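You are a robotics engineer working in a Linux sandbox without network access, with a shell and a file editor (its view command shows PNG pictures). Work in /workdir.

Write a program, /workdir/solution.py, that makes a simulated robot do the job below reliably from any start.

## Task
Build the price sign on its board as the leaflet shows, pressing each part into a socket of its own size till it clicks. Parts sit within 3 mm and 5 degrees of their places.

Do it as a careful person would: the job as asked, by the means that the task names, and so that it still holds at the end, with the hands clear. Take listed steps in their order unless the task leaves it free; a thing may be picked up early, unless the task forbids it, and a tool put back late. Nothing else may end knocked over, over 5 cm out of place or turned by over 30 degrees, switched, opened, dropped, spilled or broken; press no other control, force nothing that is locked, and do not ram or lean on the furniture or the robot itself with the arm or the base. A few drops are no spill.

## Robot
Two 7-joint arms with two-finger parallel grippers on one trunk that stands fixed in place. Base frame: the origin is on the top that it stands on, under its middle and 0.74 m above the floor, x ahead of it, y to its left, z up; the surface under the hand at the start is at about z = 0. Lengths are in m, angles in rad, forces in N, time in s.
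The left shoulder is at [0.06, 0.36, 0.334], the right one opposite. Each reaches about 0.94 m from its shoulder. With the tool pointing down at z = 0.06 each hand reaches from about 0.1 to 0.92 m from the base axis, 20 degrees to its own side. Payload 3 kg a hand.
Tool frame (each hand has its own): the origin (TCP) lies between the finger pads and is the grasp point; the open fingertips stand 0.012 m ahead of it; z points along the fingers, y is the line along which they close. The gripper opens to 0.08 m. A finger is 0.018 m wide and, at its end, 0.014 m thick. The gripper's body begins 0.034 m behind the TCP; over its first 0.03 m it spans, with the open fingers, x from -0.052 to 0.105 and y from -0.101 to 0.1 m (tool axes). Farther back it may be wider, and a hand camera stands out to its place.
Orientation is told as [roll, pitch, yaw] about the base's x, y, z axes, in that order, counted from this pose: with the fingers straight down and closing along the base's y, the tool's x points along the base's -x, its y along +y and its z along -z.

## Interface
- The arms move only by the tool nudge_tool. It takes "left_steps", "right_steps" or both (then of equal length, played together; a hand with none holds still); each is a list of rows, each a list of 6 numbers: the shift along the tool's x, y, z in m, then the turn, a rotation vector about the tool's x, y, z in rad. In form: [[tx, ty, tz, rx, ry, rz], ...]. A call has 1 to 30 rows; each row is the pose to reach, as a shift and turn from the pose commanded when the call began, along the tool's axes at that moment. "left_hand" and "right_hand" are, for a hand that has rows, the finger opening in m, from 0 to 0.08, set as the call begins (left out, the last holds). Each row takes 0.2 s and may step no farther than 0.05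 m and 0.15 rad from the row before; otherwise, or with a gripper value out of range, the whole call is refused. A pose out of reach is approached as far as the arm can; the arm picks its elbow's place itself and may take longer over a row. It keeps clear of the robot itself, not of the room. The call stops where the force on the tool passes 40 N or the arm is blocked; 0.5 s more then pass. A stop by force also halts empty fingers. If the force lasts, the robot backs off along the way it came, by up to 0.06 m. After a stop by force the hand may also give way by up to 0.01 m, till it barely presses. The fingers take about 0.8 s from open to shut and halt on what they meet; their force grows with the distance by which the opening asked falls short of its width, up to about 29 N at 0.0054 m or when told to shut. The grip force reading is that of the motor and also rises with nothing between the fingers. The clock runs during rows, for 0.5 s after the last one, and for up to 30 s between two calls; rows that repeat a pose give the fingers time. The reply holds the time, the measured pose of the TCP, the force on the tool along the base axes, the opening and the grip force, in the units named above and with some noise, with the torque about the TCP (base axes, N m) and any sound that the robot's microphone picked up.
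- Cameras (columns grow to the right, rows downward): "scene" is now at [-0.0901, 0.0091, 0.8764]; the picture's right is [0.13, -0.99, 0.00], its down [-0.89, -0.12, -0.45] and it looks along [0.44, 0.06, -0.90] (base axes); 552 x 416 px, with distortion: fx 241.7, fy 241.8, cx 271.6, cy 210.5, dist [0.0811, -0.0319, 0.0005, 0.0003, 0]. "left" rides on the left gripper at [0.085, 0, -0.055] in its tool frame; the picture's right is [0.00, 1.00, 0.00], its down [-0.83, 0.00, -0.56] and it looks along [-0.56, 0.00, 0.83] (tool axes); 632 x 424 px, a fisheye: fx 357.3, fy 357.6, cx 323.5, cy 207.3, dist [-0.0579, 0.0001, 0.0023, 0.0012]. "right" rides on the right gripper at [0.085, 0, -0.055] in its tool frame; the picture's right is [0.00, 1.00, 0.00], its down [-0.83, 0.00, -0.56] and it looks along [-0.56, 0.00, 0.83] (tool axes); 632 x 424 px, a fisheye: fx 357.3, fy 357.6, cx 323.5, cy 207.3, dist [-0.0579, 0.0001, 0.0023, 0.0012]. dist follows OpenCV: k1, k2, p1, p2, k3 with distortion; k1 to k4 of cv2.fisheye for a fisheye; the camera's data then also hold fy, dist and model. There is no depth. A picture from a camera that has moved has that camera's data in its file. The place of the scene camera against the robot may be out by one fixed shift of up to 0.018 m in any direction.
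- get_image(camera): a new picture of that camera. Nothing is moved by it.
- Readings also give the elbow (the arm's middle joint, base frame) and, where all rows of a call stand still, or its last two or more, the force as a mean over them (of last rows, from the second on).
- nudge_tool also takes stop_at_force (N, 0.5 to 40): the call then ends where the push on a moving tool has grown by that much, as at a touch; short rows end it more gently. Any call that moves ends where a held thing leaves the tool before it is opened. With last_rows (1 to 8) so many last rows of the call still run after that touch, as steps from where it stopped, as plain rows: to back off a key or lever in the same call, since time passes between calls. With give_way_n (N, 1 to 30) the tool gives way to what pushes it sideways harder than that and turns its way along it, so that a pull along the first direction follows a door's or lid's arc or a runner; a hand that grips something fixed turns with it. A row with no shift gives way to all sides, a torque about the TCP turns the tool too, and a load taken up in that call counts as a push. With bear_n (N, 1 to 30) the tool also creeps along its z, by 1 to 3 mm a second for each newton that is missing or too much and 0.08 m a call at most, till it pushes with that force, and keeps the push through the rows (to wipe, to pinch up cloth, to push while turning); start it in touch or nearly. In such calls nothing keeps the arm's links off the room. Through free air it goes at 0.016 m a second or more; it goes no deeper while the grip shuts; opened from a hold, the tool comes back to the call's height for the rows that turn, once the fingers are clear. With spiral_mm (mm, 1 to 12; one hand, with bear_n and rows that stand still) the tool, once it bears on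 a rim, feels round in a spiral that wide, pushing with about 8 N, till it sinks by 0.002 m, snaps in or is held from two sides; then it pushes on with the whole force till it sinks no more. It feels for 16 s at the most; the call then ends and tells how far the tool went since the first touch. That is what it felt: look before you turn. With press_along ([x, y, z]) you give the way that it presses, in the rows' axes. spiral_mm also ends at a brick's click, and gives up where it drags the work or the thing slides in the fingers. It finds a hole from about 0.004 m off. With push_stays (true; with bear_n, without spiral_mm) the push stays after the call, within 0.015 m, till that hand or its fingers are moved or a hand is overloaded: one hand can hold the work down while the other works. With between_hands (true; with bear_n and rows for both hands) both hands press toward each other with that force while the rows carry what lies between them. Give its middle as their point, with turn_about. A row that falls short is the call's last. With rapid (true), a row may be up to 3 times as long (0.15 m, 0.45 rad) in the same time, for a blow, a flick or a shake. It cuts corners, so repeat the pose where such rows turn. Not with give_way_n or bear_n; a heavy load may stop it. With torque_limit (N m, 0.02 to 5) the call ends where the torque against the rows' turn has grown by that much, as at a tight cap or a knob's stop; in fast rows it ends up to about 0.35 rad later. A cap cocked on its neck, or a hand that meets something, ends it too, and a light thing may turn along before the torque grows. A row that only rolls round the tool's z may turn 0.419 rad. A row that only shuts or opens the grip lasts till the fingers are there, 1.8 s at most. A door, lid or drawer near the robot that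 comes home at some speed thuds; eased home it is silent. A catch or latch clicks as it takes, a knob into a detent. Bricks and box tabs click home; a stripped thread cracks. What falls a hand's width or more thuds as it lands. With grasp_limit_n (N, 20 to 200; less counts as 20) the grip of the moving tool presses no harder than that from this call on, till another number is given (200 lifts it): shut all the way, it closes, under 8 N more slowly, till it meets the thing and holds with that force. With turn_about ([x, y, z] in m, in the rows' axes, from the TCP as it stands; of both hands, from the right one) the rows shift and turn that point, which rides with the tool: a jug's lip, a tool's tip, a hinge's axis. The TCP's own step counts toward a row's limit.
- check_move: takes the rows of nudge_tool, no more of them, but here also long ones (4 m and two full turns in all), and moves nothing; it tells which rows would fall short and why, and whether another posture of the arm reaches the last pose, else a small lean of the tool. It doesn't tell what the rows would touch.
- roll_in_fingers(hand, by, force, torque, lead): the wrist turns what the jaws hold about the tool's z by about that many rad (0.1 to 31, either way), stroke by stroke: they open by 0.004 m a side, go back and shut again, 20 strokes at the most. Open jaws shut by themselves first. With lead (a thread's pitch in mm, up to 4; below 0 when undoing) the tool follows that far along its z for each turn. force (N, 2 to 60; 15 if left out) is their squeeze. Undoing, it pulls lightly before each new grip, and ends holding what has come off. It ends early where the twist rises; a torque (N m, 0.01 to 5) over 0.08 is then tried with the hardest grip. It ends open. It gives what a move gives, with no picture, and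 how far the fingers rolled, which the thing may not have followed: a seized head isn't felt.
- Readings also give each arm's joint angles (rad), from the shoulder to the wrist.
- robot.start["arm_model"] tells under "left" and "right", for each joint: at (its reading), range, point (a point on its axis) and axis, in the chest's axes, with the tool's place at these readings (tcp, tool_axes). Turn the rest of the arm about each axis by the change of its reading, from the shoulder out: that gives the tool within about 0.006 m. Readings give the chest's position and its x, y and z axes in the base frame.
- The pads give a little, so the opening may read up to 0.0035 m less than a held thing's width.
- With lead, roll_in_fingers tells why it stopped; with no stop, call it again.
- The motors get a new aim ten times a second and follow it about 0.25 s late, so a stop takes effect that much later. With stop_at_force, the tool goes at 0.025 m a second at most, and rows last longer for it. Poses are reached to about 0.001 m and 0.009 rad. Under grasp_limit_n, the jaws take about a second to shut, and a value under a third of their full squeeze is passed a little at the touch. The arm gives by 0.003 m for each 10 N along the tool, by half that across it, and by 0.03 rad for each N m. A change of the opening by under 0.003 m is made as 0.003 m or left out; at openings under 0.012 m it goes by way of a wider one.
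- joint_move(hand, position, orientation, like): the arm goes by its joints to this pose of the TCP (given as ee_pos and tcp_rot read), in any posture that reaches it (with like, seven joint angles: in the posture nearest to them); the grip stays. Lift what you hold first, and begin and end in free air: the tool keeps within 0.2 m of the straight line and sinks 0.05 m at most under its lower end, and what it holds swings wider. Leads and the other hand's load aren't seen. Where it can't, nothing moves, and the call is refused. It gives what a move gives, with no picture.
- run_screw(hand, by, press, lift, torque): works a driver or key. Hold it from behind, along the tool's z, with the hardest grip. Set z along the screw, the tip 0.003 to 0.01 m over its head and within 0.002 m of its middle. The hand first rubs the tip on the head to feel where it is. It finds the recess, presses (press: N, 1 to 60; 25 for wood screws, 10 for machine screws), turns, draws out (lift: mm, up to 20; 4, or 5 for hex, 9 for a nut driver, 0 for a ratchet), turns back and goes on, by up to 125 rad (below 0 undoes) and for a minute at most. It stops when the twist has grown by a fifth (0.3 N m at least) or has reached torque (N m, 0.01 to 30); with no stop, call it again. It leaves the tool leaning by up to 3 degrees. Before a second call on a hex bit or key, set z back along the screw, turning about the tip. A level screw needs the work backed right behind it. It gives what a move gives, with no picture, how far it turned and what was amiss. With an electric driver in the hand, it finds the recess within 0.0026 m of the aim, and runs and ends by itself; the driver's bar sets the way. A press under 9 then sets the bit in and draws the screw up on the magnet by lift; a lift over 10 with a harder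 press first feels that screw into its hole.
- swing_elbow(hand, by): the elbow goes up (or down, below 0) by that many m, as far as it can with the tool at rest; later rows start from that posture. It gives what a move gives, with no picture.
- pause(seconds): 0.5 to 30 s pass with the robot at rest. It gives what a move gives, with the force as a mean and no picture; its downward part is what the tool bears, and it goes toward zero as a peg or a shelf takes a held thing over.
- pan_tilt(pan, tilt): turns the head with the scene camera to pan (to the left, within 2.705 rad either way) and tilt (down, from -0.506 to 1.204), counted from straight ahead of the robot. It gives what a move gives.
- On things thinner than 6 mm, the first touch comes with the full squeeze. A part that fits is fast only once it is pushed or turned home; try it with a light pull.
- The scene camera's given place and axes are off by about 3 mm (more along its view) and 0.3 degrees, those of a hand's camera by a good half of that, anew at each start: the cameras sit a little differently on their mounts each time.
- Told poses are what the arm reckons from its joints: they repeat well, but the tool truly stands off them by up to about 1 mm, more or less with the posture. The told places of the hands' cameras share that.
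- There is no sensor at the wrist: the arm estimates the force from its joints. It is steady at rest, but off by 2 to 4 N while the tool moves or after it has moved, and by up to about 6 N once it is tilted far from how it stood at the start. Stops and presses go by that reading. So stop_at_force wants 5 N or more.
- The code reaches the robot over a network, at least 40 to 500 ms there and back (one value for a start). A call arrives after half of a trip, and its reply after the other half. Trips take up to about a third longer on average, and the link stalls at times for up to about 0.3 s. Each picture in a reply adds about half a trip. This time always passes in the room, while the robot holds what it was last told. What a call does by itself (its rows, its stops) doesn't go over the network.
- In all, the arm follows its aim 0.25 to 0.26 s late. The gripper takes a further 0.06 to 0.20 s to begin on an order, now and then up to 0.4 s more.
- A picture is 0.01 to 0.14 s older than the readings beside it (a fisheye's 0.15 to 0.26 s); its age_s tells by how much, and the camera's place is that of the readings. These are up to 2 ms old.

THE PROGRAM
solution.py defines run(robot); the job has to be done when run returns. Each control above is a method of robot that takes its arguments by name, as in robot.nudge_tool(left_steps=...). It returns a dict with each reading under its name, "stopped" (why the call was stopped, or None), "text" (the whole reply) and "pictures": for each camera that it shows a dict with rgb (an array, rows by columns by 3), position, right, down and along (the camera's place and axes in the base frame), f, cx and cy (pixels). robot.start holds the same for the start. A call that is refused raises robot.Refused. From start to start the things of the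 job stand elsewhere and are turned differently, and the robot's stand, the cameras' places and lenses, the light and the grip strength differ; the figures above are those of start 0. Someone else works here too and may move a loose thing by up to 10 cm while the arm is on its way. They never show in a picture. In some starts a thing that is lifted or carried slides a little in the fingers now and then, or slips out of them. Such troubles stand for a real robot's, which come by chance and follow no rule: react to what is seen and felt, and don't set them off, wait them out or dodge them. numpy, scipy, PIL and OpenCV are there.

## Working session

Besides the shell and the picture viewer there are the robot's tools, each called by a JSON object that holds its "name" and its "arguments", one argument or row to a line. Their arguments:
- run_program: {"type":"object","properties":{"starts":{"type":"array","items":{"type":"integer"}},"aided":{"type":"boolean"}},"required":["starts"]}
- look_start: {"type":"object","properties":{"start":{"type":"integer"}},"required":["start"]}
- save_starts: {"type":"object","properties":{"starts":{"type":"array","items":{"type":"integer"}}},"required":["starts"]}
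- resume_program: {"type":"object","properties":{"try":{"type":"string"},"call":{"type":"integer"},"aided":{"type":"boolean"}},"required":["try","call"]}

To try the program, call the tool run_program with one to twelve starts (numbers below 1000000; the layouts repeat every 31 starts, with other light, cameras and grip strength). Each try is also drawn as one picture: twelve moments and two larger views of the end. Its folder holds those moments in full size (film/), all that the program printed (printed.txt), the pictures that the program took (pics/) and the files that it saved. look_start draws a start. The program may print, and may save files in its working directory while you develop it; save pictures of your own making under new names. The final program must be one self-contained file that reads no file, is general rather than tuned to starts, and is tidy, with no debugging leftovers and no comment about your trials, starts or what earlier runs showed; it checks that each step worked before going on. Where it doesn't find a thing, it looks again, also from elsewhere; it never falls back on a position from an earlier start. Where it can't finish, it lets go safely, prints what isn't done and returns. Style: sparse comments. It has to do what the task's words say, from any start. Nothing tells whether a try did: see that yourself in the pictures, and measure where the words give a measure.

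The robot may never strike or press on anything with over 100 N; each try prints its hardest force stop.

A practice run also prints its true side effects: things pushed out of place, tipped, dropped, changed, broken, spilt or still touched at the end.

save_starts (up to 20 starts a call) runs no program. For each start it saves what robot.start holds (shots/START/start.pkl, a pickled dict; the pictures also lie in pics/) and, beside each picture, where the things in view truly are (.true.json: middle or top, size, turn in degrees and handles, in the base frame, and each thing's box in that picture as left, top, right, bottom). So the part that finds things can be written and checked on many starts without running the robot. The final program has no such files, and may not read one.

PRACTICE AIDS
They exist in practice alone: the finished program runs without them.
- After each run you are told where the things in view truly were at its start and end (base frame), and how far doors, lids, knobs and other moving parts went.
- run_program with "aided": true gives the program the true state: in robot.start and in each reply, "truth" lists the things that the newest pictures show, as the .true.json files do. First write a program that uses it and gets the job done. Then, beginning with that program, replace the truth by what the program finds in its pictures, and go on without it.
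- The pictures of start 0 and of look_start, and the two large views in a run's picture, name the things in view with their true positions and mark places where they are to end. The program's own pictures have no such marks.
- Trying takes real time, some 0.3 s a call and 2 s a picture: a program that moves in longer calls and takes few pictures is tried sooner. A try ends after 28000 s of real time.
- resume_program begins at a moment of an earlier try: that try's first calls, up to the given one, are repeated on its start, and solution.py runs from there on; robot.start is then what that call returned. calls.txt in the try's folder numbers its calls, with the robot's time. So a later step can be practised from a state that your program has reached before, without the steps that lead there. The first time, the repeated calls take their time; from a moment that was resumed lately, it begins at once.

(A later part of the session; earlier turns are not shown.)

View /workdir/dev/m0.png

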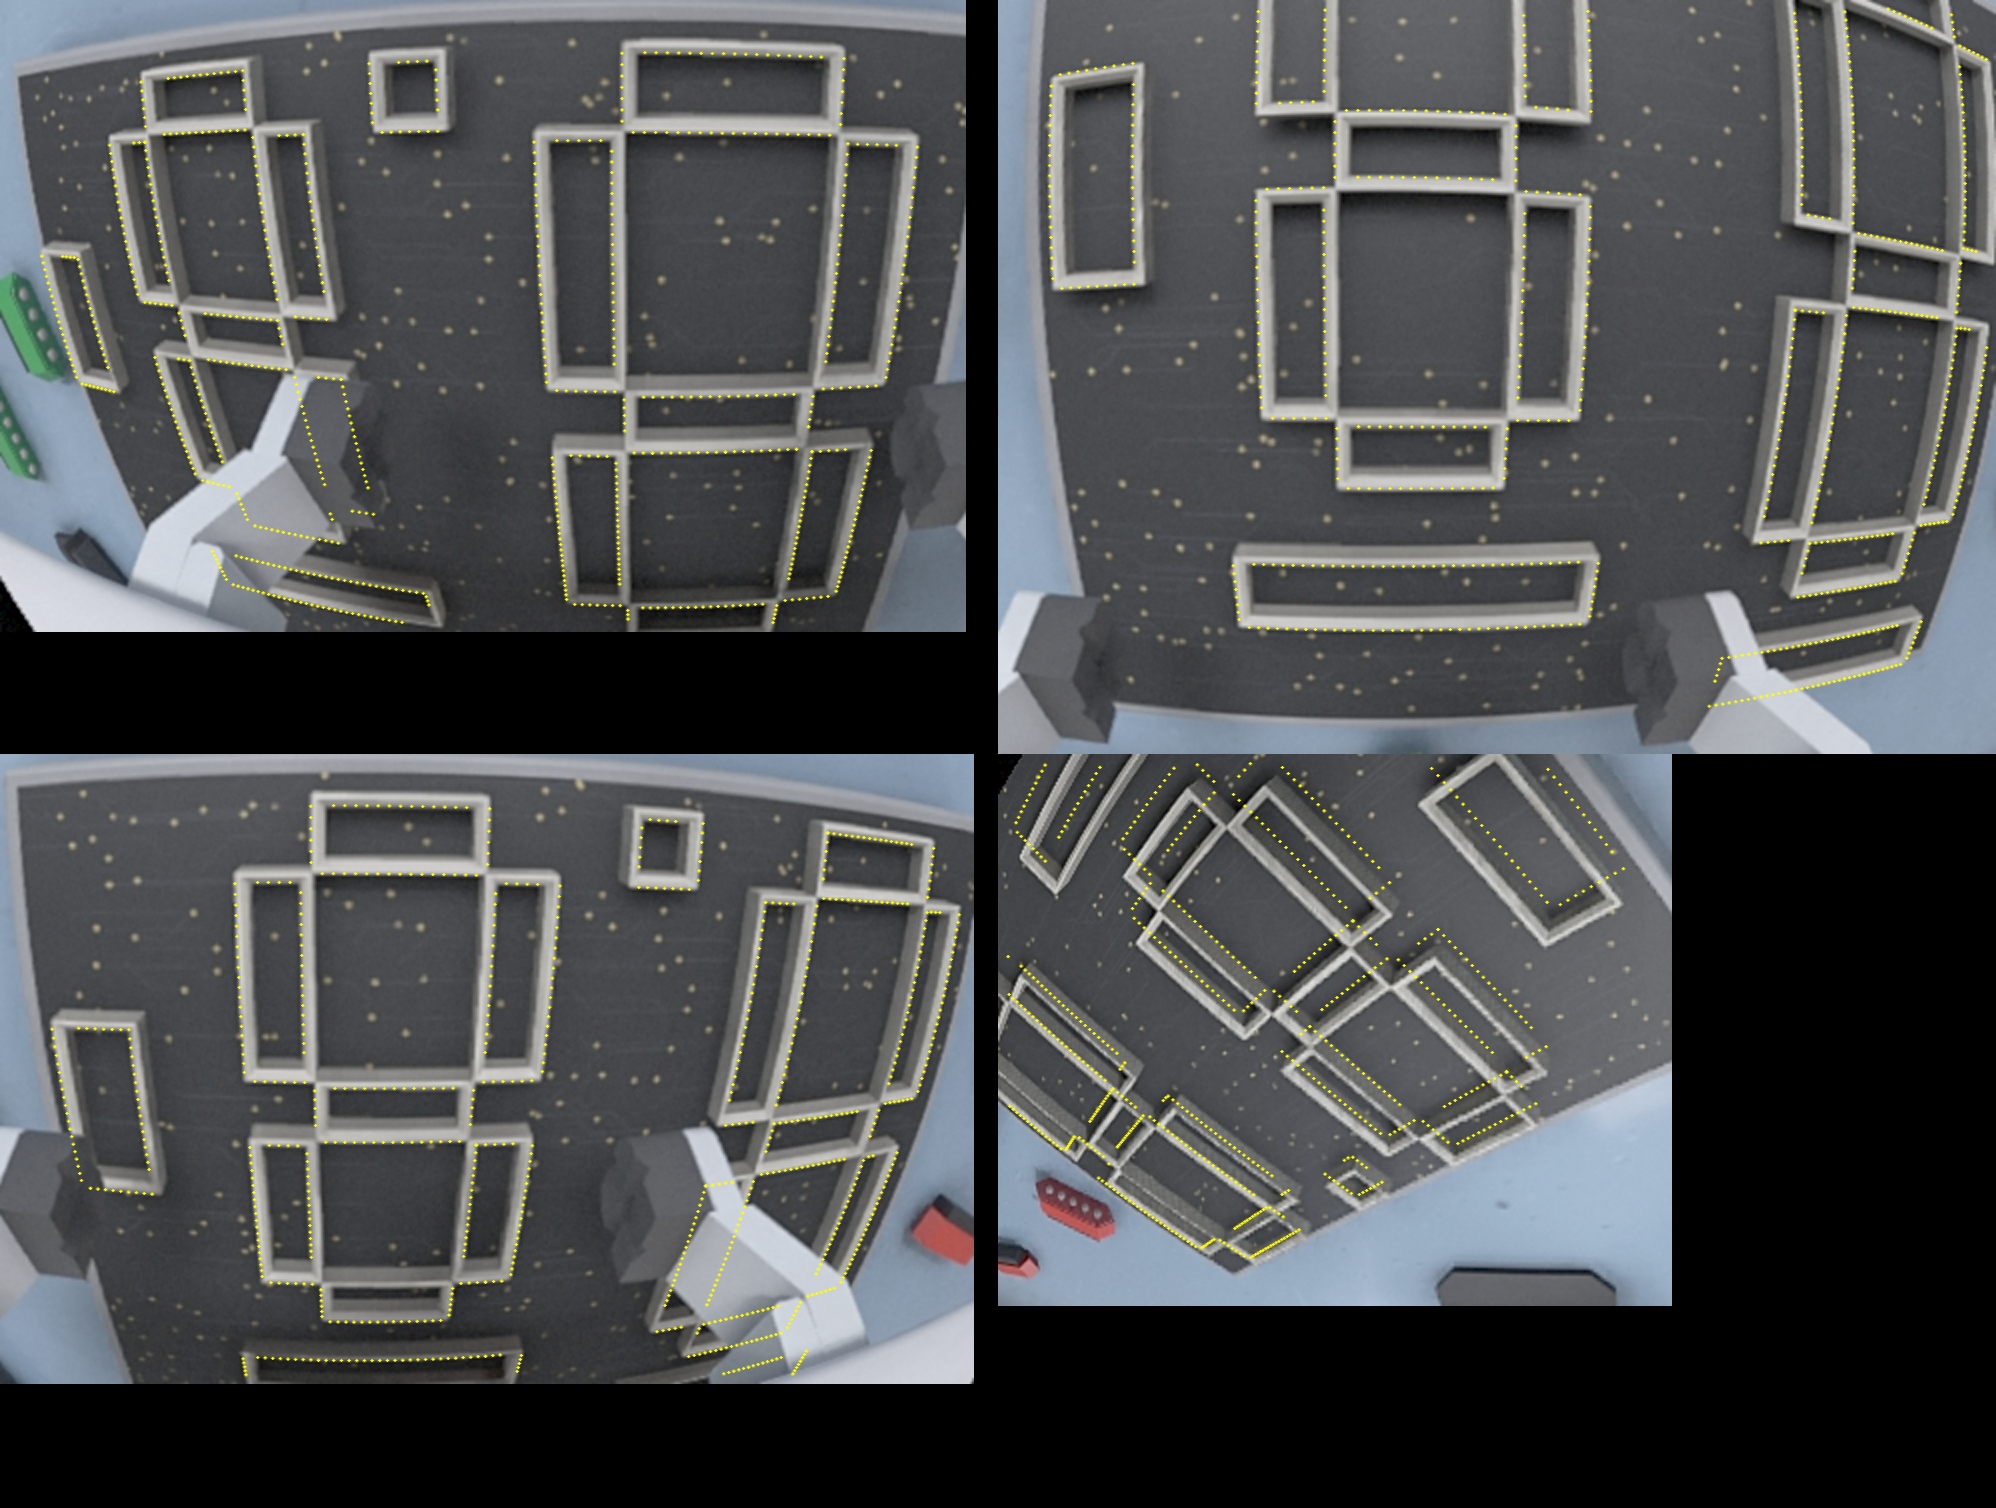

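```bash
cd /workdir; ls; ls src dev runs; cat src/a_head.py src/b_shape.py src/c_cam.py
```

```text
dev
pics
runs
shots
solution.py
src
start0
dev:
board0.py
common.py
fing.py
geo.py
kin0.py
kin1.py
lib0.py
m0.png
m1.png
m2.png
m3.png
mont.py
t.py

runs:
002_start1
004_start3
005_start3
006_start3
007_start3

src:
a_head.py
b_shape.py
c_cam.py
"""Build the price sign: find the parts, turn them upright from hand to hand, press them home."""
import itertools
from collections import namedtuple

import cv2
import numpy as np
from scipy import ndimage
from scipy.spatial import ConvexHull
from scipy.spatial.transform import Rotation

MM = 0.001
UP = np.array([0.0, 0.0, 1.0])
DOWN = np.diag([-1.0, 1.0, -1.0])


def unit(v):
    v = np.asarray(v, float)
    return v / (np.linalg.norm(v, axis=-1, keepdims=True) + 1e-12)


def pose(p=(0, 0, 0), R=None):
    T = np.eye(4)
    T[:3, 3] = p
    if R is not None:
        T[:3, :3] = R
    return T


def spin(axis, angle):
    return pose(R=Rotation.from_rotvec(np.eye(3)['xyz'.index(axis)] * angle).as_matrix())


def twist(v):
    return pose(v[:3], Rotation.from_rotvec(v[3:]).as_matrix())


def untwist(T):
    return np.r_[T[:3, 3], Rotation.from_matrix(T[:3, :3]).as_rotvec()]


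def inv(T):
    return pose(-T[:3, :3].T @ T[:3, 3], T[:3, :3].T)


def apply(T, P):
    return np.asarray(P) @ T[:3, :3].T + T[:3, 3]


def shifted(T, v):
    return pose(v) @ T


def aimed(p, z, x):
    z = unit(z)
    x = unit(np.asarray(x, float) - z * np.dot(x, z))
    return pose(p, np.c_[x, np.cross(z, x), z])


def heading(T):
    return np.arctan2(T[1, 0], T[0, 0])


def apart(A, B):
    return np.linalg.norm(A[:2, 3] - B[:2, 3])


# ---------------------------------------------------------------- shapes

class Solid:
    """A convex piece of one colour."""

    def __init__(self, corners, colour):
        self.V, self.colour = np.array(corners, float), colour
        planes = np.unique(ConvexHull(self.V).equations.round(7) + 0.0, axis=0)
        self.N, self.d = planes[:, :3], planes[:, 3]

    def moved(self, T):
        other = object.__new__(Solid)
        other.V, other.colour, other.N = apply(T, self.V), self.colour, self.N @ T[:3, :3].T
        other.d = self.d - other.N @ T[:3, 3]
        return other

    def edges(self):
        on = abs(self.V @ self.N.T + self.d) < 1e-6
        for i, j in itertools.combinations(range(len(self.V)), 2):
            faces = np.flatnonzero(on[i] & on[j])
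            if len(faces) == 2:
                yield self.V[i], self.V[j], self.N[faces[0]], self.N[faces[1]]

    def depth(self, eye, rays):
        """Distance along each ray to the solid, infinite for a miss."""
        slope = rays @ self.N.T
        t = -(self.N @ eye + self.d) / np.where(slope == 0, 1e-12, slope)
        near, far = np.where(slope < 0, t, 0).max(1), np.where(slope >= 0, t, np.inf).min(1)
        return np.where(near < far, near, np.inf)


def box(x, y, z, colour):
    """Sizes in mm; a single number is a length about zero."""
    spans = [(-s / 2, s / 2) if np.isscalar(s) else s for s in (x, y, z)]
    return Solid(np.array(list(itertools.product(*spans))) * MM, colour)


class Shape:
    """Solids with points strung along their edges."""

    def __init__(self, solids, step=1.5 * MM, above=-1.0):
        self.solids, rows, colours = solids, [], []
        for s in solids:
            for a, b, n1, n2 in s.edges():
                n = int(np.linalg.norm(b - a) / step)
                if min(a[2], b[2]) > above:
                    rows += [np.r_[a + (b - a) * (i + 1) / (n + 1), unit(b - a), n1, n2] for i in range(n)]
                    colours += [s.colour] * n
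        self.P, self.along, self.n1, self.n2 = np.split(np.array(rows), 4, axis=1)
        self.colour, self.V = np.array(colours), np.vstack([s.V for s in solids])

    def at(self, T):
        return [s.moved(T) for s in self.solids]


# ---------------------------------------------------------------- pictures

class View:
    """A picture with its camera. Colours are taken relative to the table's."""

    def __init__(self, pic, T=None):
        self.pic, self.rgb = pic, np.asarray(pic['rgb'], np.float32)
        self.size = np.array(self.rgb.shape[1::-1])
        self.T = aimed(pic['position'], pic['along'], pic['right']) if T is None else T
        self.tint = np.array([90, 115, 145], np.float32)
        self.cache = {}

    @property
    def eye(self):
        return self.T[:3, 3]

    def project(self, P):
        q = (np.asarray(P) - self.eye) @ self.T[:3, :3]
        c, k = self.pic, self.pic['dist']
        if c['model'] == 'fisheye':
            r = np.hypot(q[..., 0], q[..., 1]) + 1e-12
            t = np.minimum(np.arctan2(r, q[..., 2]), 1.5)
            g = t * np.polyval([k[3], k[2], k[1], k[0], 1], t * t) / r
            x, y = q[..., 0] * g, q[..., 1] * g
        else:
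            x, y = (q[..., i] / np.maximum(q[..., 2], 1e-3) for i in (0, 1))
            r2 = np.minimum(x * x + y * y, 2.5)
            g = np.polyval([k[4], k[1], k[0], 1], r2)
            x, y = x * g + 2 * k[2] * x * y + k[3] * (r2 + 2 * x * x), y * g + k[2] * (r2 + 2 * y * y) + 2 * k[3] * x * y
        return np.stack([c['f'] * x + c['cx'], c['fy'] * y + c['cy']], -1)

    def rays(self, uv):
        c = self.pic
        K = np.array([[c['f'], 0, c['cx']], [0, c['fy'], c['cy']], [0, 0, 1]])
        undo = cv2.fisheye.undistortPoints if c['model'] == 'fisheye' else cv2.undistortPoints
        xy = undo(np.array(uv, float).reshape(-1, 1, 2), K, np.array(c['dist'], float))[:, 0]
        return unit(np.c_[xy, np.ones(len(xy))]) @ self.T[:3, :3].T

    def ground(self, uv, z=0.0):
        d = self.rays(uv)
        return self.eye + d * ((z - self.eye[2]) / np.minimum(d[:, 2], -1e-3))[:, None]

    def holds(self, uv, margin=2):
        return ((uv > margin) & (uv < self.size - 1 - margin)).all(-1)

    def signal(self, colour):
        """A picture that is high on things of this colour."""
        if colour not in self.cache:
            self.cache[colour] = cv2.GaussianBlur(self.rgb @ (np.float32(SIGNAL[colour]) / self.tint), (0, 0), 0.7)
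        return self.cache[colour]


SIGNAL = {'red': (0.8, -0.8, 0), 'green': (-0.8, 1.6, -0.8), 'yellow': (0.2, 0.7, -1), 'blue': (-1.6, 0, 1.0),
          'black': (-0.2, -0.5, -0.8), 'white': (0.3, 0.3, 0.3), 'pad': (-0.2, -0.5, -0.8)}


def sample(img, uv):
    return ndimage.map_coordinates(img, [uv[..., 1], uv[..., 0]], order=1, mode='nearest')


def first_hit(solids, eye, rays):
    depth = np.array([np.full(len(rays), 9.0)] + [s.depth(eye, rays) for s in solids])
    return depth.min(0), np.array([''] + [s.colour for s in solids])[depth.argmin(0)]


def outline(view, shape, T, others=()):
    """Edge points where the shape is seen against another colour, their outward normals and signals."""
    eye = apply(inv(T), view.eye)
    look = unit(shape.P - eye)
    keep = (look * shape.n1).sum(1) * (look * shape.n2).sum(1) < 0
    keep &= view.holds(view.project(apply(T, shape.P)), 4) & (abs((look * shape.along).sum(1)) < 0.97)
    P, colour = shape.P[keep], shape.colour[keep]
    out = unit(np.cross(look[keep], shape.along[keep]))
    out *= np.sign((out * (shape.n1 + shape.n2)[keep]).sum(1))[:, None]
    far = np.linalg.norm(P - eye, axis=1)
    solids = shape.solids + [s.moved(inv(T)) for s in others]
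    depth, inner = first_hit(solids, eye, unit(P - 0.03 * MM * out - eye))
    _, outer = first_hit(solids, eye, unit(P + out * far[:, None] / 250 - eye))
    ok = (depth > far - MM) & (inner == colour) & (outer != colour) & (outer != 'hand')
    ok &= ~((colour == 'black') & np.isin(outer, ('pad', 'board')))
    P, out, colour, outer = P[ok], out[ok], colour[ok], outer[ok]
    uv = view.project(apply(T, P))
    along = unit(view.project(apply(T, P + 0.1 * MM * shape.along[keep][ok])) - uv)
    normal = along[:, ::-1] * [1, -1]
    normal *= np.sign((normal * (view.project(apply(T, P + 0.1 * MM * out)) - uv)).sum(1))[:, None]
    flip = (colour == 'black') & np.isin(outer, ('red', 'green', 'yellow'))
    normal[flip] *= -1
    return P, normal, np.where(flip, outer, colour)


def find_edges(view, uv, normal, colour, reach):
    """Offset along each normal of the nearest strong fall in that colour's signal, and its steepness."""
    s = np.arange(-reach - 1.5, reach + 1.6, 0.5)
    profile = np.zeros((len(uv), len(s)))
    for c in set(colour):
        m = colour == c
        profile[m] = sample(view.signal(c), uv[m, None] + s[:, None] * normal[m, None])
    fall, s = (profile[:, :-4] - profile[:, 4:]) / 2, s[2:-2]
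    peak = (fall[:, 1:-1] >= fall[:, :-2]) & (fall[:, 1:-1] >= fall[:, 2:])
    score = fall[:, 1:-1] * peak * np.exp(-0.5 * (s[1:-1] / reach) ** 2)
    i, k = np.arange(len(uv)), score.argmax(1) + 1
    a, b, c = fall[i, k - 1], fall[i, k], fall[i, k + 1]
    return s[k] + 0.25 * np.clip((a - c) / np.minimum(a - 2 * b + c, -1e-9), -1, 1), np.where(score.max(1) > 0, b, 0)


Fit = namedtuple('Fit', 'T score count spread')


def fit(view, shape, T, sigma, others=(), reaches=(8, 5, 3, 2, 2), frame=None):
    """Pull the shape's outline onto the picture's edges. Sigma limits the six motions about the frame's axes."""
    frame = T if frame is None else frame
    sigma, x, local = np.maximum(sigma, 1e-7), np.zeros(6), inv(frame) @ T
    for reach in reaches:
        P, normal, colour = outline(view, shape, T, others)
        if len(P) < 12:
            return Fit(T, 0.0, len(P), sigma)
        uv = view.project(apply(T, P))
        offset, steep = find_edges(view, uv, normal, colour, reach)
        J = np.stack([((view.project(apply(frame @ twist(x + e) @ local, P)) - uv) * normal).sum(1) / 1e-5
                      for e in np.eye(6) * 1e-5], 1)
        trust, step = np.clip(steep / 0.04, 0, 1) ** 2, np.zeros(6)
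        for scale in (reach, reach / 2, reach / 3, reach / 4):
            w = trust / (1 + ((offset - J @ step) / scale) ** 2) ** 2
            H = J.T @ (J * w[:, None]) + np.diag(sigma ** -2.0)
            step = np.linalg.solve(H, J.T @ (w * offset) - x / sigma ** 2)
        x = x + step
        T = frame @ twist(x) @ local
    score = np.mean(trust * np.exp(-0.5 * (offset - J @ step) ** 2))
    return Fit(T, score, len(P), np.sqrt(np.diag(np.linalg.inv(H))))
```

```bash
cd /workdir; cat dev/common.py dev/mont.py dev/board0.py dev/lib0.py dev/kin1.py; cat solution.py
```

```text
import pickle,sys,glob,json,time
def use(*names):
    exec(compile(''.join(open(f'/workdir/src/{n}.py').read() for n in names),'src','exec'),globals())
use('a_head','b_shape','c_cam')
np.set_printoptions(precision=2,suppress=True,linewidth=170)
def toolpose(o,side): return pose(o[side+'_ee_pos'],Rotation.from_euler('xyz',o[side+'_tcp_rot']).as_matrix()@DOWN)
def snapview(f):
    o=pickle.load(open(f,'rb')); side=list(o['pictures'])[0]; return View(o['pictures'][side]),o,side
def overlay(v,items,s=3,pad=25,gamma=0.6,whole=False):
    pts=[]
    for shape,T,others in items:
        P,n,c=outline(v,shape,T,others); pts.append(v.project(apply(T,P)))
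    pts=np.vstack(pts); lo=np.maximum(pts.min(0)-pad,0).astype(int); hi=np.minimum(pts.max(0)+pad,v.size).astype(int)
    if whole: lo,hi=np.array([0,0]),v.size
    im=(255*(v.rgb[lo[1]:hi[1],lo[0]:hi[0]]/255)**gamma).astype(np.uint8); im=cv2.resize(im,None,fx=s,fy=s,interpolation=cv2.INTER_CUBIC)
    for p in pts: cv2.circle(im,tuple((((p-lo+0.5)*s-0.5)*16).astype(int)),16,(255,255,0),-1,cv2.LINE_AA,4)
    return im
from mont import mont
import sys,pickle,cv2,numpy as np,glob
def load(f):
    if f.endswith('.png'): return cv2.imread(f)[:,:,::-1]
    o=pickle.load(open(f,'rb')); o=o.get('pictures',None) and list(o['pictures'].values())[0] or o
    return o['rgb']
def mont(fs,out,cols=2,s=1.0,rot=True,gamma=1.0,crop=None):
    ims=[]
    for f in fs:
        im=load(f) if isinstance(f,str) else f
        if crop: im=im[crop[1]:crop[3],crop[0]:crop[2]]
        if rot: im=im[::-1,::-1]
        im=(255*(im/255.)**gamma).astype(np.uint8)
        ims.append(cv2.resize(im,None,fx=s,fy=s,interpolation=cv2.INTER_CUBIC))
    h=max(i.shape[0] for i in ims);w=max(i.shape[1] for i in ims)
    ims=[np.pad(i,((0,h-i.shape[0]),(0,w-i.shape[1]),(0,0))) for i in ims]
    while len(ims)%cols: ims.append(ims[0]*0)
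    cv2.imwrite(out,np.vstack([np.hstack(ims[i:i+cols]) for i in range(0,len(ims),cols)])[:,:,::-1])
from common import *
S=[]
for (u,v,dv,du,l1,l2,w) in ((-64.5,-12.5,68.5,27.5,36,50,11),(45,-27.5,54.5,22.5,28,38,9)):
    S+=[[u,v+k*dv,l1,w] for k in (-1,0,1)]+[[u+a*du,v+b*dv/2,w,l2] for a in (-1,1) for b in (-1,1)]
S+=[[104,-27,15,38],[-6,-81,11,11],[-64.5,87,70,12],[45,57,70,12]]
S=np.array(S,float)
def rims(S,c=0.3,t=2.0,ch=1.2,h=6):
    out=[]
    for x,y,l,w in S:
        for ax,sg in itertools.product((0,1),(-1,1)):
            a,b=((l,w),(w,l))[ax]; a=a/2+c; b=b/2+c+t
            pts=np.array([(sg*p,e*b,z) for p,z in ((a,-h),(a+t,-h),(a+t,0),(a+ch,0),(a,-ch)) for e in (-1,1)])
            if ax: pts=pts[:,[1,0,2]]
            out.append(Solid((pts+[x,y,0])*MM,'white'))
    return out
files=[f'runs/004_start3/snap{i:03d}.pkl' for i in range(10,15)]+[f'runs/007_start3/snap{i:03d}.pkl' for i in (3,4,5)]
T0=pose([0.325,0,0.024])@spin('z',-np.pi/2)
views=[snapview(f)[0] for f in files]; Ts=[T0]*len(views)
for it in range(5):
    sh=Shape(rims(S),2*MM,above=-3*MM); rows=[]
    for k,v in enumerate(views):
        f=fit(v,sh,Ts[k],np.array([3e-3]*3+[0.01]*3),reaches=(6,4,2,2) if it==0 else (2,2)); Ts[k]=f.T
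        if it==4: print(untwist(inv(T0)@f.T)*1e3,f.score,f.count)
        P,n,c=outline(v,sh,f.T); uv=v.project(apply(f.T,P)); off,st=find_edges(v,uv,n,c,4 if it<2 else 2)
        for p,u,nn,o,s in zip(P,uv,n,off,st):
            if s<0.04: continue
            d=abs(p[:2]*1e3-S[:,:2])-S[:,2:]/2; e=d.max(1); j=np.flatnonzero((e>0.2)&(e<2.4))
            if len(j)!=1: continue
            j=j[0]; ax=d[j].argmax(); sg=np.sign(p[ax]*1e3-S[j,ax])
            if d[j].min()>-1: continue
            g=(v.project(apply(f.T,p+np.eye(3)[ax]*MM*sg))-u)@nn
            rows.append((j,ax,sg,round(e[j],1),o/g,abs(g)))
    rows=np.array(rows)
    for j in range(18):
        for ax in (0,1):
            r=rows[(rows[:,0]==j)&(rows[:,1]==ax)]
            m=[np.median(r[r[:,2]==sg,4]) if (r[:,2]==sg).sum()>2 else 0 for sg in (-1,1)]
            S[j,ax]+=(m[1]-m[0])/2; S[j,2+ax]+=(m[0]+m[1])
print(S)
for e in np.unique(rows[:,3]): print(e,(rows[:,3]==e).sum(),np.median(rows[rows[:,3]==e,4]))
mont([overlay(views[k],[(sh,Ts[k],())],s=2) for k in (1,3,4,6)],'dev/m0.png',2,1,rot=False)
import numpy as np, cv2, pickle
from scipy.spatial.transform import Rotation as Rot
R0 = np.diag([-1.0, 1.0, -1.0])
def rpy2R(r): return Rot.from_euler('xyz', r).as_matrix() @ R0
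def R2rpy(R): return Rot.from_matrix(R @ R0.T).as_euler('xyz')
class Arm:
    def __init__(s, robot, side):
        s.r, s.side = robot, side
        s.read(robot.start); s.cp, s.cR = s.p.copy(), s.R.copy()
    def read(s, o):
        s.o = o
        s.p = np.array(o[s.side + '_ee_pos']); s.R = rpy2R(o[s.side + '_tcp_rot'])
    def go(s, p, R=None, hand=None, step=0.045, rstep=0.14, hold=0, **kw):
        R = s.cR if R is None else R
        d = s.cR.T @ (np.array(p) - s.cp); w = Rot.from_matrix(s.cR.T @ R).as_rotvec()
        n = int(max(1, np.ceil(np.linalg.norm(d) / step), np.ceil(np.linalg.norm(w) / rstep)))
        rows = [list(np.r_[d, w] * (i + 1) / n) for i in range(n)]
        rows += [rows[-1]] * hold
        a = {s.side + '_steps': rows}
        if hand is not None: a[s.side + '_hand'] = hand
        o = s.r.nudge_tool(**a, **kw); s.read(o)
        if o['stopped'] or np.linalg.norm(s.p - p) > 0.004: s.cp, s.cR = s.p.copy(), s.R.copy()
        else: s.cp, s.cR = np.array(p, float), R
        return o
N = [0]
def snap(robot, cam, tag=''):
    o = robot.get_image(camera=cam)
    pickle.dump(o, open(f'snap{N[0]:03d}{tag}.pkl', 'wb')); N[0] += 1
    return o
BASE = {'left': np.array([0.06, 0.36, 0.001]), 'right': np.array([0.06, -0.36, 0.001])}
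DH = ((0, 0.333, 0), (0, 0, -1), (0, 0.316, 1), (0.0825, 0, 1), (-0.0825, 0.384, -1), (0, 0, 1), (0.088, 0, 1))
TOOL = 0.207
QMAX = np.array([2.862, 1.727, 2.862, -0.105, 2.862, 3.717, 2.077])
QMIN = np.array([-2.862, -1.727, -2.862, -3.036, -2.862, 0.018, -3.647])
def told(side, q):
    s = -1 if side == 'left' else 1
    return np.asarray(q) * [s, 1, s, -1, s, -1, s] + [0, 0, 0, 0, 0, np.pi, 0]
def turn(i, q):
    c, s, k = np.cos(q), np.sin(q), DH[i][2]
    R = np.zeros(np.shape(q) + (3, 3)); R[..., 0, 0], R[..., 0, 1] = c, -s
    if k == 0: R[..., 1, 0], R[..., 1, 1], R[..., 2, 2] = s, c, 1
    else: R[..., 2, 0], R[..., 2, 1], R[..., 1, 2] = k * s, k * c, -k
    return R
def fk(side, q):
    q = np.atleast_2d(q); R = np.tile(np.eye(3), (len(q), 1, 1)); p = np.tile(BASE[side], (len(q), 1)); out = []
    for i, (a, d, _) in enumerate(DH):
        p = p + a * R[:, :, 0]; R = R @ turn(i, q[:, i]); p = p + d * R[:, :, 2]; out.append((p, R))
    out.append((p + TOOL * R[:, :, 2], R * [-1, -1, 1]))
    return out
def ik(side, p, R, n=72):
    lo, hi = QMIN.copy(), QMAX.copy()
    if side == 'left': lo[6], hi[6] = -2.077, 3.647
    q7 = np.linspace(lo[6], hi[6], n)
    R6 = (R * [-1, -1, 1]) @ turn(6, q7).transpose(0, 2, 1)
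    v = BASE[side] + [0, 0, 0.333] - (p - TOOL * R[:, 2] - 0.088 * R6[:, :, 0])
    a, b = np.hypot(0.316, 0.0825), np.hypot(0.384, 0.0825)
    with np.errstate(invalid='ignore'):
        q4 = np.arccos((a * a + b * b - (v * v).sum(1)) / (2 * a * b)) - np.pi - np.arctan2(0.0825, 0.316) - np.arctan2(0.0825, 0.384)
        wx = 0.0825 - 0.0825 * np.cos(q4) - 0.316 * np.sin(q4)
        wz = -0.384 + 0.0825 * np.sin(q4) - 0.316 * np.cos(q4)
        v6 = np.einsum('nji,nj->ni', R6, v); s5 = np.arcsin(v6[:, 2] / wx)
    out = []
    for q5 in (s5, np.where(s5 > 0, np.pi, -np.pi) - s5):
        q6 = (np.arctan2(wz, wx * np.cos(q5)) - np.arctan2(v6[:, 1], v6[:, 0]) + 1) % (2 * np.pi) - 1
        R3 = R6 @ (turn(3, q4) @ turn(4, q5) @ turn(5, q6)).transpose(0, 2, 1)
        for s in (1, -1):
            out.append(np.c_[np.arctan2(s * R3[:, 1, 2], s * R3[:, 0, 2]), s * np.arccos(np.clip(R3[:, 2, 2], -1, 1)), np.arctan2(s * R3[:, 2, 1], -s * R3[:, 2, 0]), q4, q5, q6, q7])
    q = np.vstack(out)
    return q[((q > lo) & (q < hi)).all(1)]
def tool(z, x):
    z = np.array(z, float); z /= np.linalg.norm(z); x = np.array(x, float); x -= z * (x @ z); x /= np.linalg.norm(x)
    return np.c_[x, np.cross(z, x), z]
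def margin(side,q):
    lo, hi = QMIN.copy(), QMAX.copy()
    if side == 'left': lo[6], hi[6] = -2.077, 3.647
    return np.minimum(q-lo,hi-q).min(-1)
import numpy as np, cv2, pickle
from scipy.spatial.transform import Rotation as Rot
R0 = np.diag([-1.0, 1.0, -1.0])
def rpy2R(r): return Rot.from_euler('xyz', r).as_matrix() @ R0
def R2rpy(R): return Rot.from_matrix(R @ R0.T).as_euler('xyz')
class Arm:
    def __init__(s, robot, side):
        s.r, s.side = robot, side
        s.read(robot.start); s.cp, s.cR = s.p.copy(), s.R.copy()
    def read(s, o):
        s.o = o
        s.p = np.array(o[s.side + '_ee_pos']); s.R = rpy2R(o[s.side + '_tcp_rot'])
    def go(s, p, R=None, hand=None, step=0.045, rstep=0.14, hold=0, **kw):
        R = s.cR if R is None else R
        d = s.cR.T @ (np.array(p) - s.cp); w = Rot.from_matrix(s.cR.T @ R).as_rotvec()
        n = int(max(1, np.ceil(np.linalg.norm(d) / step), np.ceil(np.linalg.norm(w) / rstep)))
        rows = [list(np.r_[d, w] * (i + 1) / n) for i in range(n)]
        rows += [rows[-1]] * hold
        a = {s.side + '_steps': rows}
        if hand is not None: a[s.side + '_hand'] = hand
        o = s.r.nudge_tool(**a, **kw); s.read(o)
        if o['stopped'] or np.linalg.norm(s.p - p) > 0.004: s.cp, s.cR = s.p.copy(), s.R.copy()
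        else: s.cp, s.cR = np.array(p, float), R
        return o
N = [0]
def snap(robot, cam, tag=''):
    o = robot.get_image(camera=cam)
    pickle.dump(o, open(f'snap{N[0]:03d}{tag}.pkl', 'wb')); N[0] += 1
    return o
BASE = {'left': np.array([0.06, 0.36, 0.001]), 'right': np.array([0.06, -0.36, 0.001])}
DH = ((0, 0.333, 0), (0, 0, -1), (0, 0.316, 1), (0.0825, 0, 1), (-0.0825, 0.384, -1), (0, 0, 1), (0.088, 0, 1))
TOOL = 0.207
QMAX = np.array([2.862, 1.727, 2.862, -0.105, 2.862, 3.717, 2.077])
QMIN = np.array([-2.862, -1.727, -2.862, -3.036, -2.862, 0.018, -3.647])
def told(side, q):
    s = -1 if side == 'left' else 1
    return np.asarray(q) * [s, 1, s, -1, s, -1, s] + [0, 0, 0, 0, 0, np.pi, 0]
def turn(i, q):
    c, s, k = np.cos(q), np.sin(q), DH[i][2]
    R = np.zeros(np.shape(q) + (3, 3)); R[..., 0, 0], R[..., 0, 1] = c, -s
    if k == 0: R[..., 1, 0], R[..., 1, 1], R[..., 2, 2] = s, c, 1
    else: R[..., 2, 0], R[..., 2, 1], R[..., 1, 2] = k * s, k * c, -k
    return R
def fk(side, q):
    q = np.atleast_2d(q); R = np.tile(np.eye(3), (len(q), 1, 1)); p = np.tile(BASE[side], (len(q), 1)); out = []
    for i, (a, d, _) in enumerate(DH):
        p = p + a * R[:, :, 0]; R = R @ turn(i, q[:, i]); p = p + d * R[:, :, 2]; out.append((p, R))
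    out.append((p + TOOL * R[:, :, 2], R * [-1, -1, 1]))
    return out
def ik(side, p, R, n=72):
    lo, hi = QMIN.copy(), QMAX.copy()
    if side == 'left': lo[6], hi[6] = -2.077, 3.647
    q7 = np.linspace(lo[6], hi[6], n)
    R6 = (R * [-1, -1, 1]) @ turn(6, q7).transpose(0, 2, 1)
    v = BASE[side] + [0, 0, 0.333] - (p - TOOL * R[:, 2] - 0.088 * R6[:, :, 0])
    a, b = np.hypot(0.316, 0.0825), np.hypot(0.384, 0.0825)
    with np.errstate(invalid='ignore'):
        q4 = np.arccos((a * a + b * b - (v * v).sum(1)) / (2 * a * b)) - np.pi - np.arctan2(0.0825, 0.316) - np.arctan2(0.0825, 0.384)
        wx = 0.0825 - 0.0825 * np.cos(q4) - 0.316 * np.sin(q4)
        wz = -0.384 + 0.0825 * np.sin(q4) - 0.316 * np.cos(q4)
        v6 = np.einsum('nji,nj->ni', R6, v); s5 = np.arcsin(v6[:, 2] / wx)
    out = []
    for q5 in (s5, np.where(s5 > 0, np.pi, -np.pi) - s5):
        q6 = (np.arctan2(wz, wx * np.cos(q5)) - np.arctan2(v6[:, 1], v6[:, 0]) + 1) % (2 * np.pi) - 1
        R3 = R6 @ (turn(3, q4) @ turn(4, q5) @ turn(5, q6)).transpose(0, 2, 1)
        for s in (1, -1):
            out.append(np.c_[np.arctan2(s * R3[:, 1, 2], s * R3[:, 0, 2]), s * np.arccos(np.clip(R3[:, 2, 2], -1, 1)), np.arctan2(s * R3[:, 2, 1], -s * R3[:, 2, 0]), q4, q5, q6, q7])
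    q = np.vstack(out)
    return q[((q > lo) & (q < hi)).all(1)]
def tool(z, x):
    z = np.array(z, float); z /= np.linalg.norm(z); x = np.array(x, float); x -= z * (x @ z); x /= np.linalg.norm(x)
    return np.c_[x, np.cross(z, x), z]
def margin(side,q):
    lo, hi = QMIN.copy(), QMAX.copy()
    if side == 'left': lo[6], hi[6] = -2.077, 3.647
    return np.minimum(q-lo,hi-q).min(-1)
import time
np.set_printoptions(precision=3,suppress=True,linewidth=150)
def jm(A, p, R, q=None):
    q0 = told(A.side, A.o[A.side + '_joint angles'])
    if q is None:
        Q = ik(A.side, np.array(p), R, 300); c = (abs(Q - q0) ** 2).sum(1) + 0.3 / margin(A.side, Q); q = Q[c.argmin()]
    path = q0 + np.linspace(0, 1, 21)[:, None] * (q - q0); P = fk(A.side, path)[-1][0]
    print('plan', A.side, q0, q, 'sink', min(P[0, 2], P[-1, 2]) - P[:, 2].min(), 'dev', np.linalg.norm(P - np.linspace(P[0], P[-1], 21), axis=1).max())
    o = jm1(A, q)
    if o is None:
        for k in (5, 10, 15, 20): o = jm1(A, path[k])
    return o
def jm1(A, q):
    p, R = fk(A.side, q)[-1]; p, R = p[0], R[0]
    q0 = told(A.side, A.o[A.side + '_joint angles'])
    t0 = A.o['time']; w = time.time()
    try:
        o = A.r.joint_move(hand=A.side, position=list(map(float, p)), orientation=list(map(float, R2rpy(R))), like=list(map(float, told(A.side, q))))
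    except A.r.Refused as e:
        print('REFUSED', e, time.time() - w); return None
    A.read(o); A.cp, A.cR = np.array(p, float), R
    print('  jm', A.side, 'dq', abs(q - q0).max().round(2), 'err', told(A.side, o[A.side + '_joint angles']) - q, 'dp', (A.p - p) * 1e3, o['stopped'], 'dt', round(o['time'] - t0,1), round(time.time() - w,1))
    return o
def extra(o):
    return [l for l in o['text'].split('\n') if not l.startswith(('time', 'left_', 'right_', 'chest', 'head'))]
def run(robot):
    L, R = Arm(robot, 'left'), Arm(robot, 'right')
    H = np.array([0.33, 0, 0.19])
    jm(L, [0.4, 0.3, 0.25], rpy2R([0, 0, 0])); R.o = L.o
    for ph, za, sx in ((15, -0.004, 1), (0, -0.004, 1), (0, 0.012, 1), (25, 0.012, 1)):
        t = np.radians(45); f = np.radians(ph)
        Z = np.array([0, -np.sin(t), np.cos(t)]); Y = np.array([0, np.cos(t), np.sin(t)]); X = np.cross(Y, Z)
        RA = tool(-(Y * np.cos(f) - Z * np.sin(f)), -Z); RB = tool(-Z, sx * X)
        o = jm(R, H + Z * 0.1, RB); L.o = R.o
        o = jm(L, H + za * Z + 0.006 * Y, RA); R.o = L.o
        if o: print(extra(o))
        o = L.go(L.cp, hand=0.028); o = R.go(R.cp, hand=0.028, hold=2); print(extra(o))
        rows = [[0, 0, d, 0, 0, 0] for d in np.arange(0.042, 0.1, 0.002)]
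        o = robot.check_move(right_steps=rows); print(ph, za, o['text'], o.keys())
        if ph == 15:
            o = R.go(H + Z * 0.021, step=0.01, stop_at_force=8); print(o['text'])
            snap(robot, 'left'); snap(robot, 'right'); snap(robot, 'scene')
            o = R.go(H + Z * 0.1); print(extra(o))
    jm(R, [0.35, -0.3, 0.25], rpy2R([0, 0, 0]))
    L.o = R.o
    jm(L, [0.35, 0.3, 0.25], rpy2R([0, 0, 0]))
    R.o = L.o
    jm(R, [0.3, -0.05, 0.15], rpy2R([0, 0, 3.1])); snap(robot, 'right')
    jm(R, [0.25, -0.1, 0.12], rpy2R([0, -0.3, 2.6])); snap(robot, 'right')
    jm(R, [0.25, -0.14, 0.1], rpy2R([0, -0.3, -1.9])); snap(robot, 'right')
    jm(R, [0.35, -0.2, 0.25], rpy2R([0, 0, -1.]))
    jm(R, [0.3, -0.8, 0.3], rpy2R([0, 0, -1.]))
    jm(R, [0.06, -0.8, 0.3], rpy2R([0, 0, -1.57]))
    L.o = R.o
    jm(L, [0.2, -0.1, 0.2], rpy2R([0, 0, -1.]))
    jm(L, [0.215, -0.33, 0.1], rpy2R([0, 0, -1.57])); o = snap(robot, 'left')
    jm(L, [0.23, -0.33, 0.05], rpy2R([0, 0, 0])); o = snap(robot, 'left')
    jm(L, [0.215, -0.32, 0.05], rpy2R([0, 0, -1.57])); o = snap(robot, 'left')
    jm(L, [0.25, -0.33, 0.05], rpy2R([0, 0, -3.1])); o = snap(robot, 'left')
    o = robot.pan_tilt(pan=0, tilt=1.1); snap(robot, 'scene')
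```

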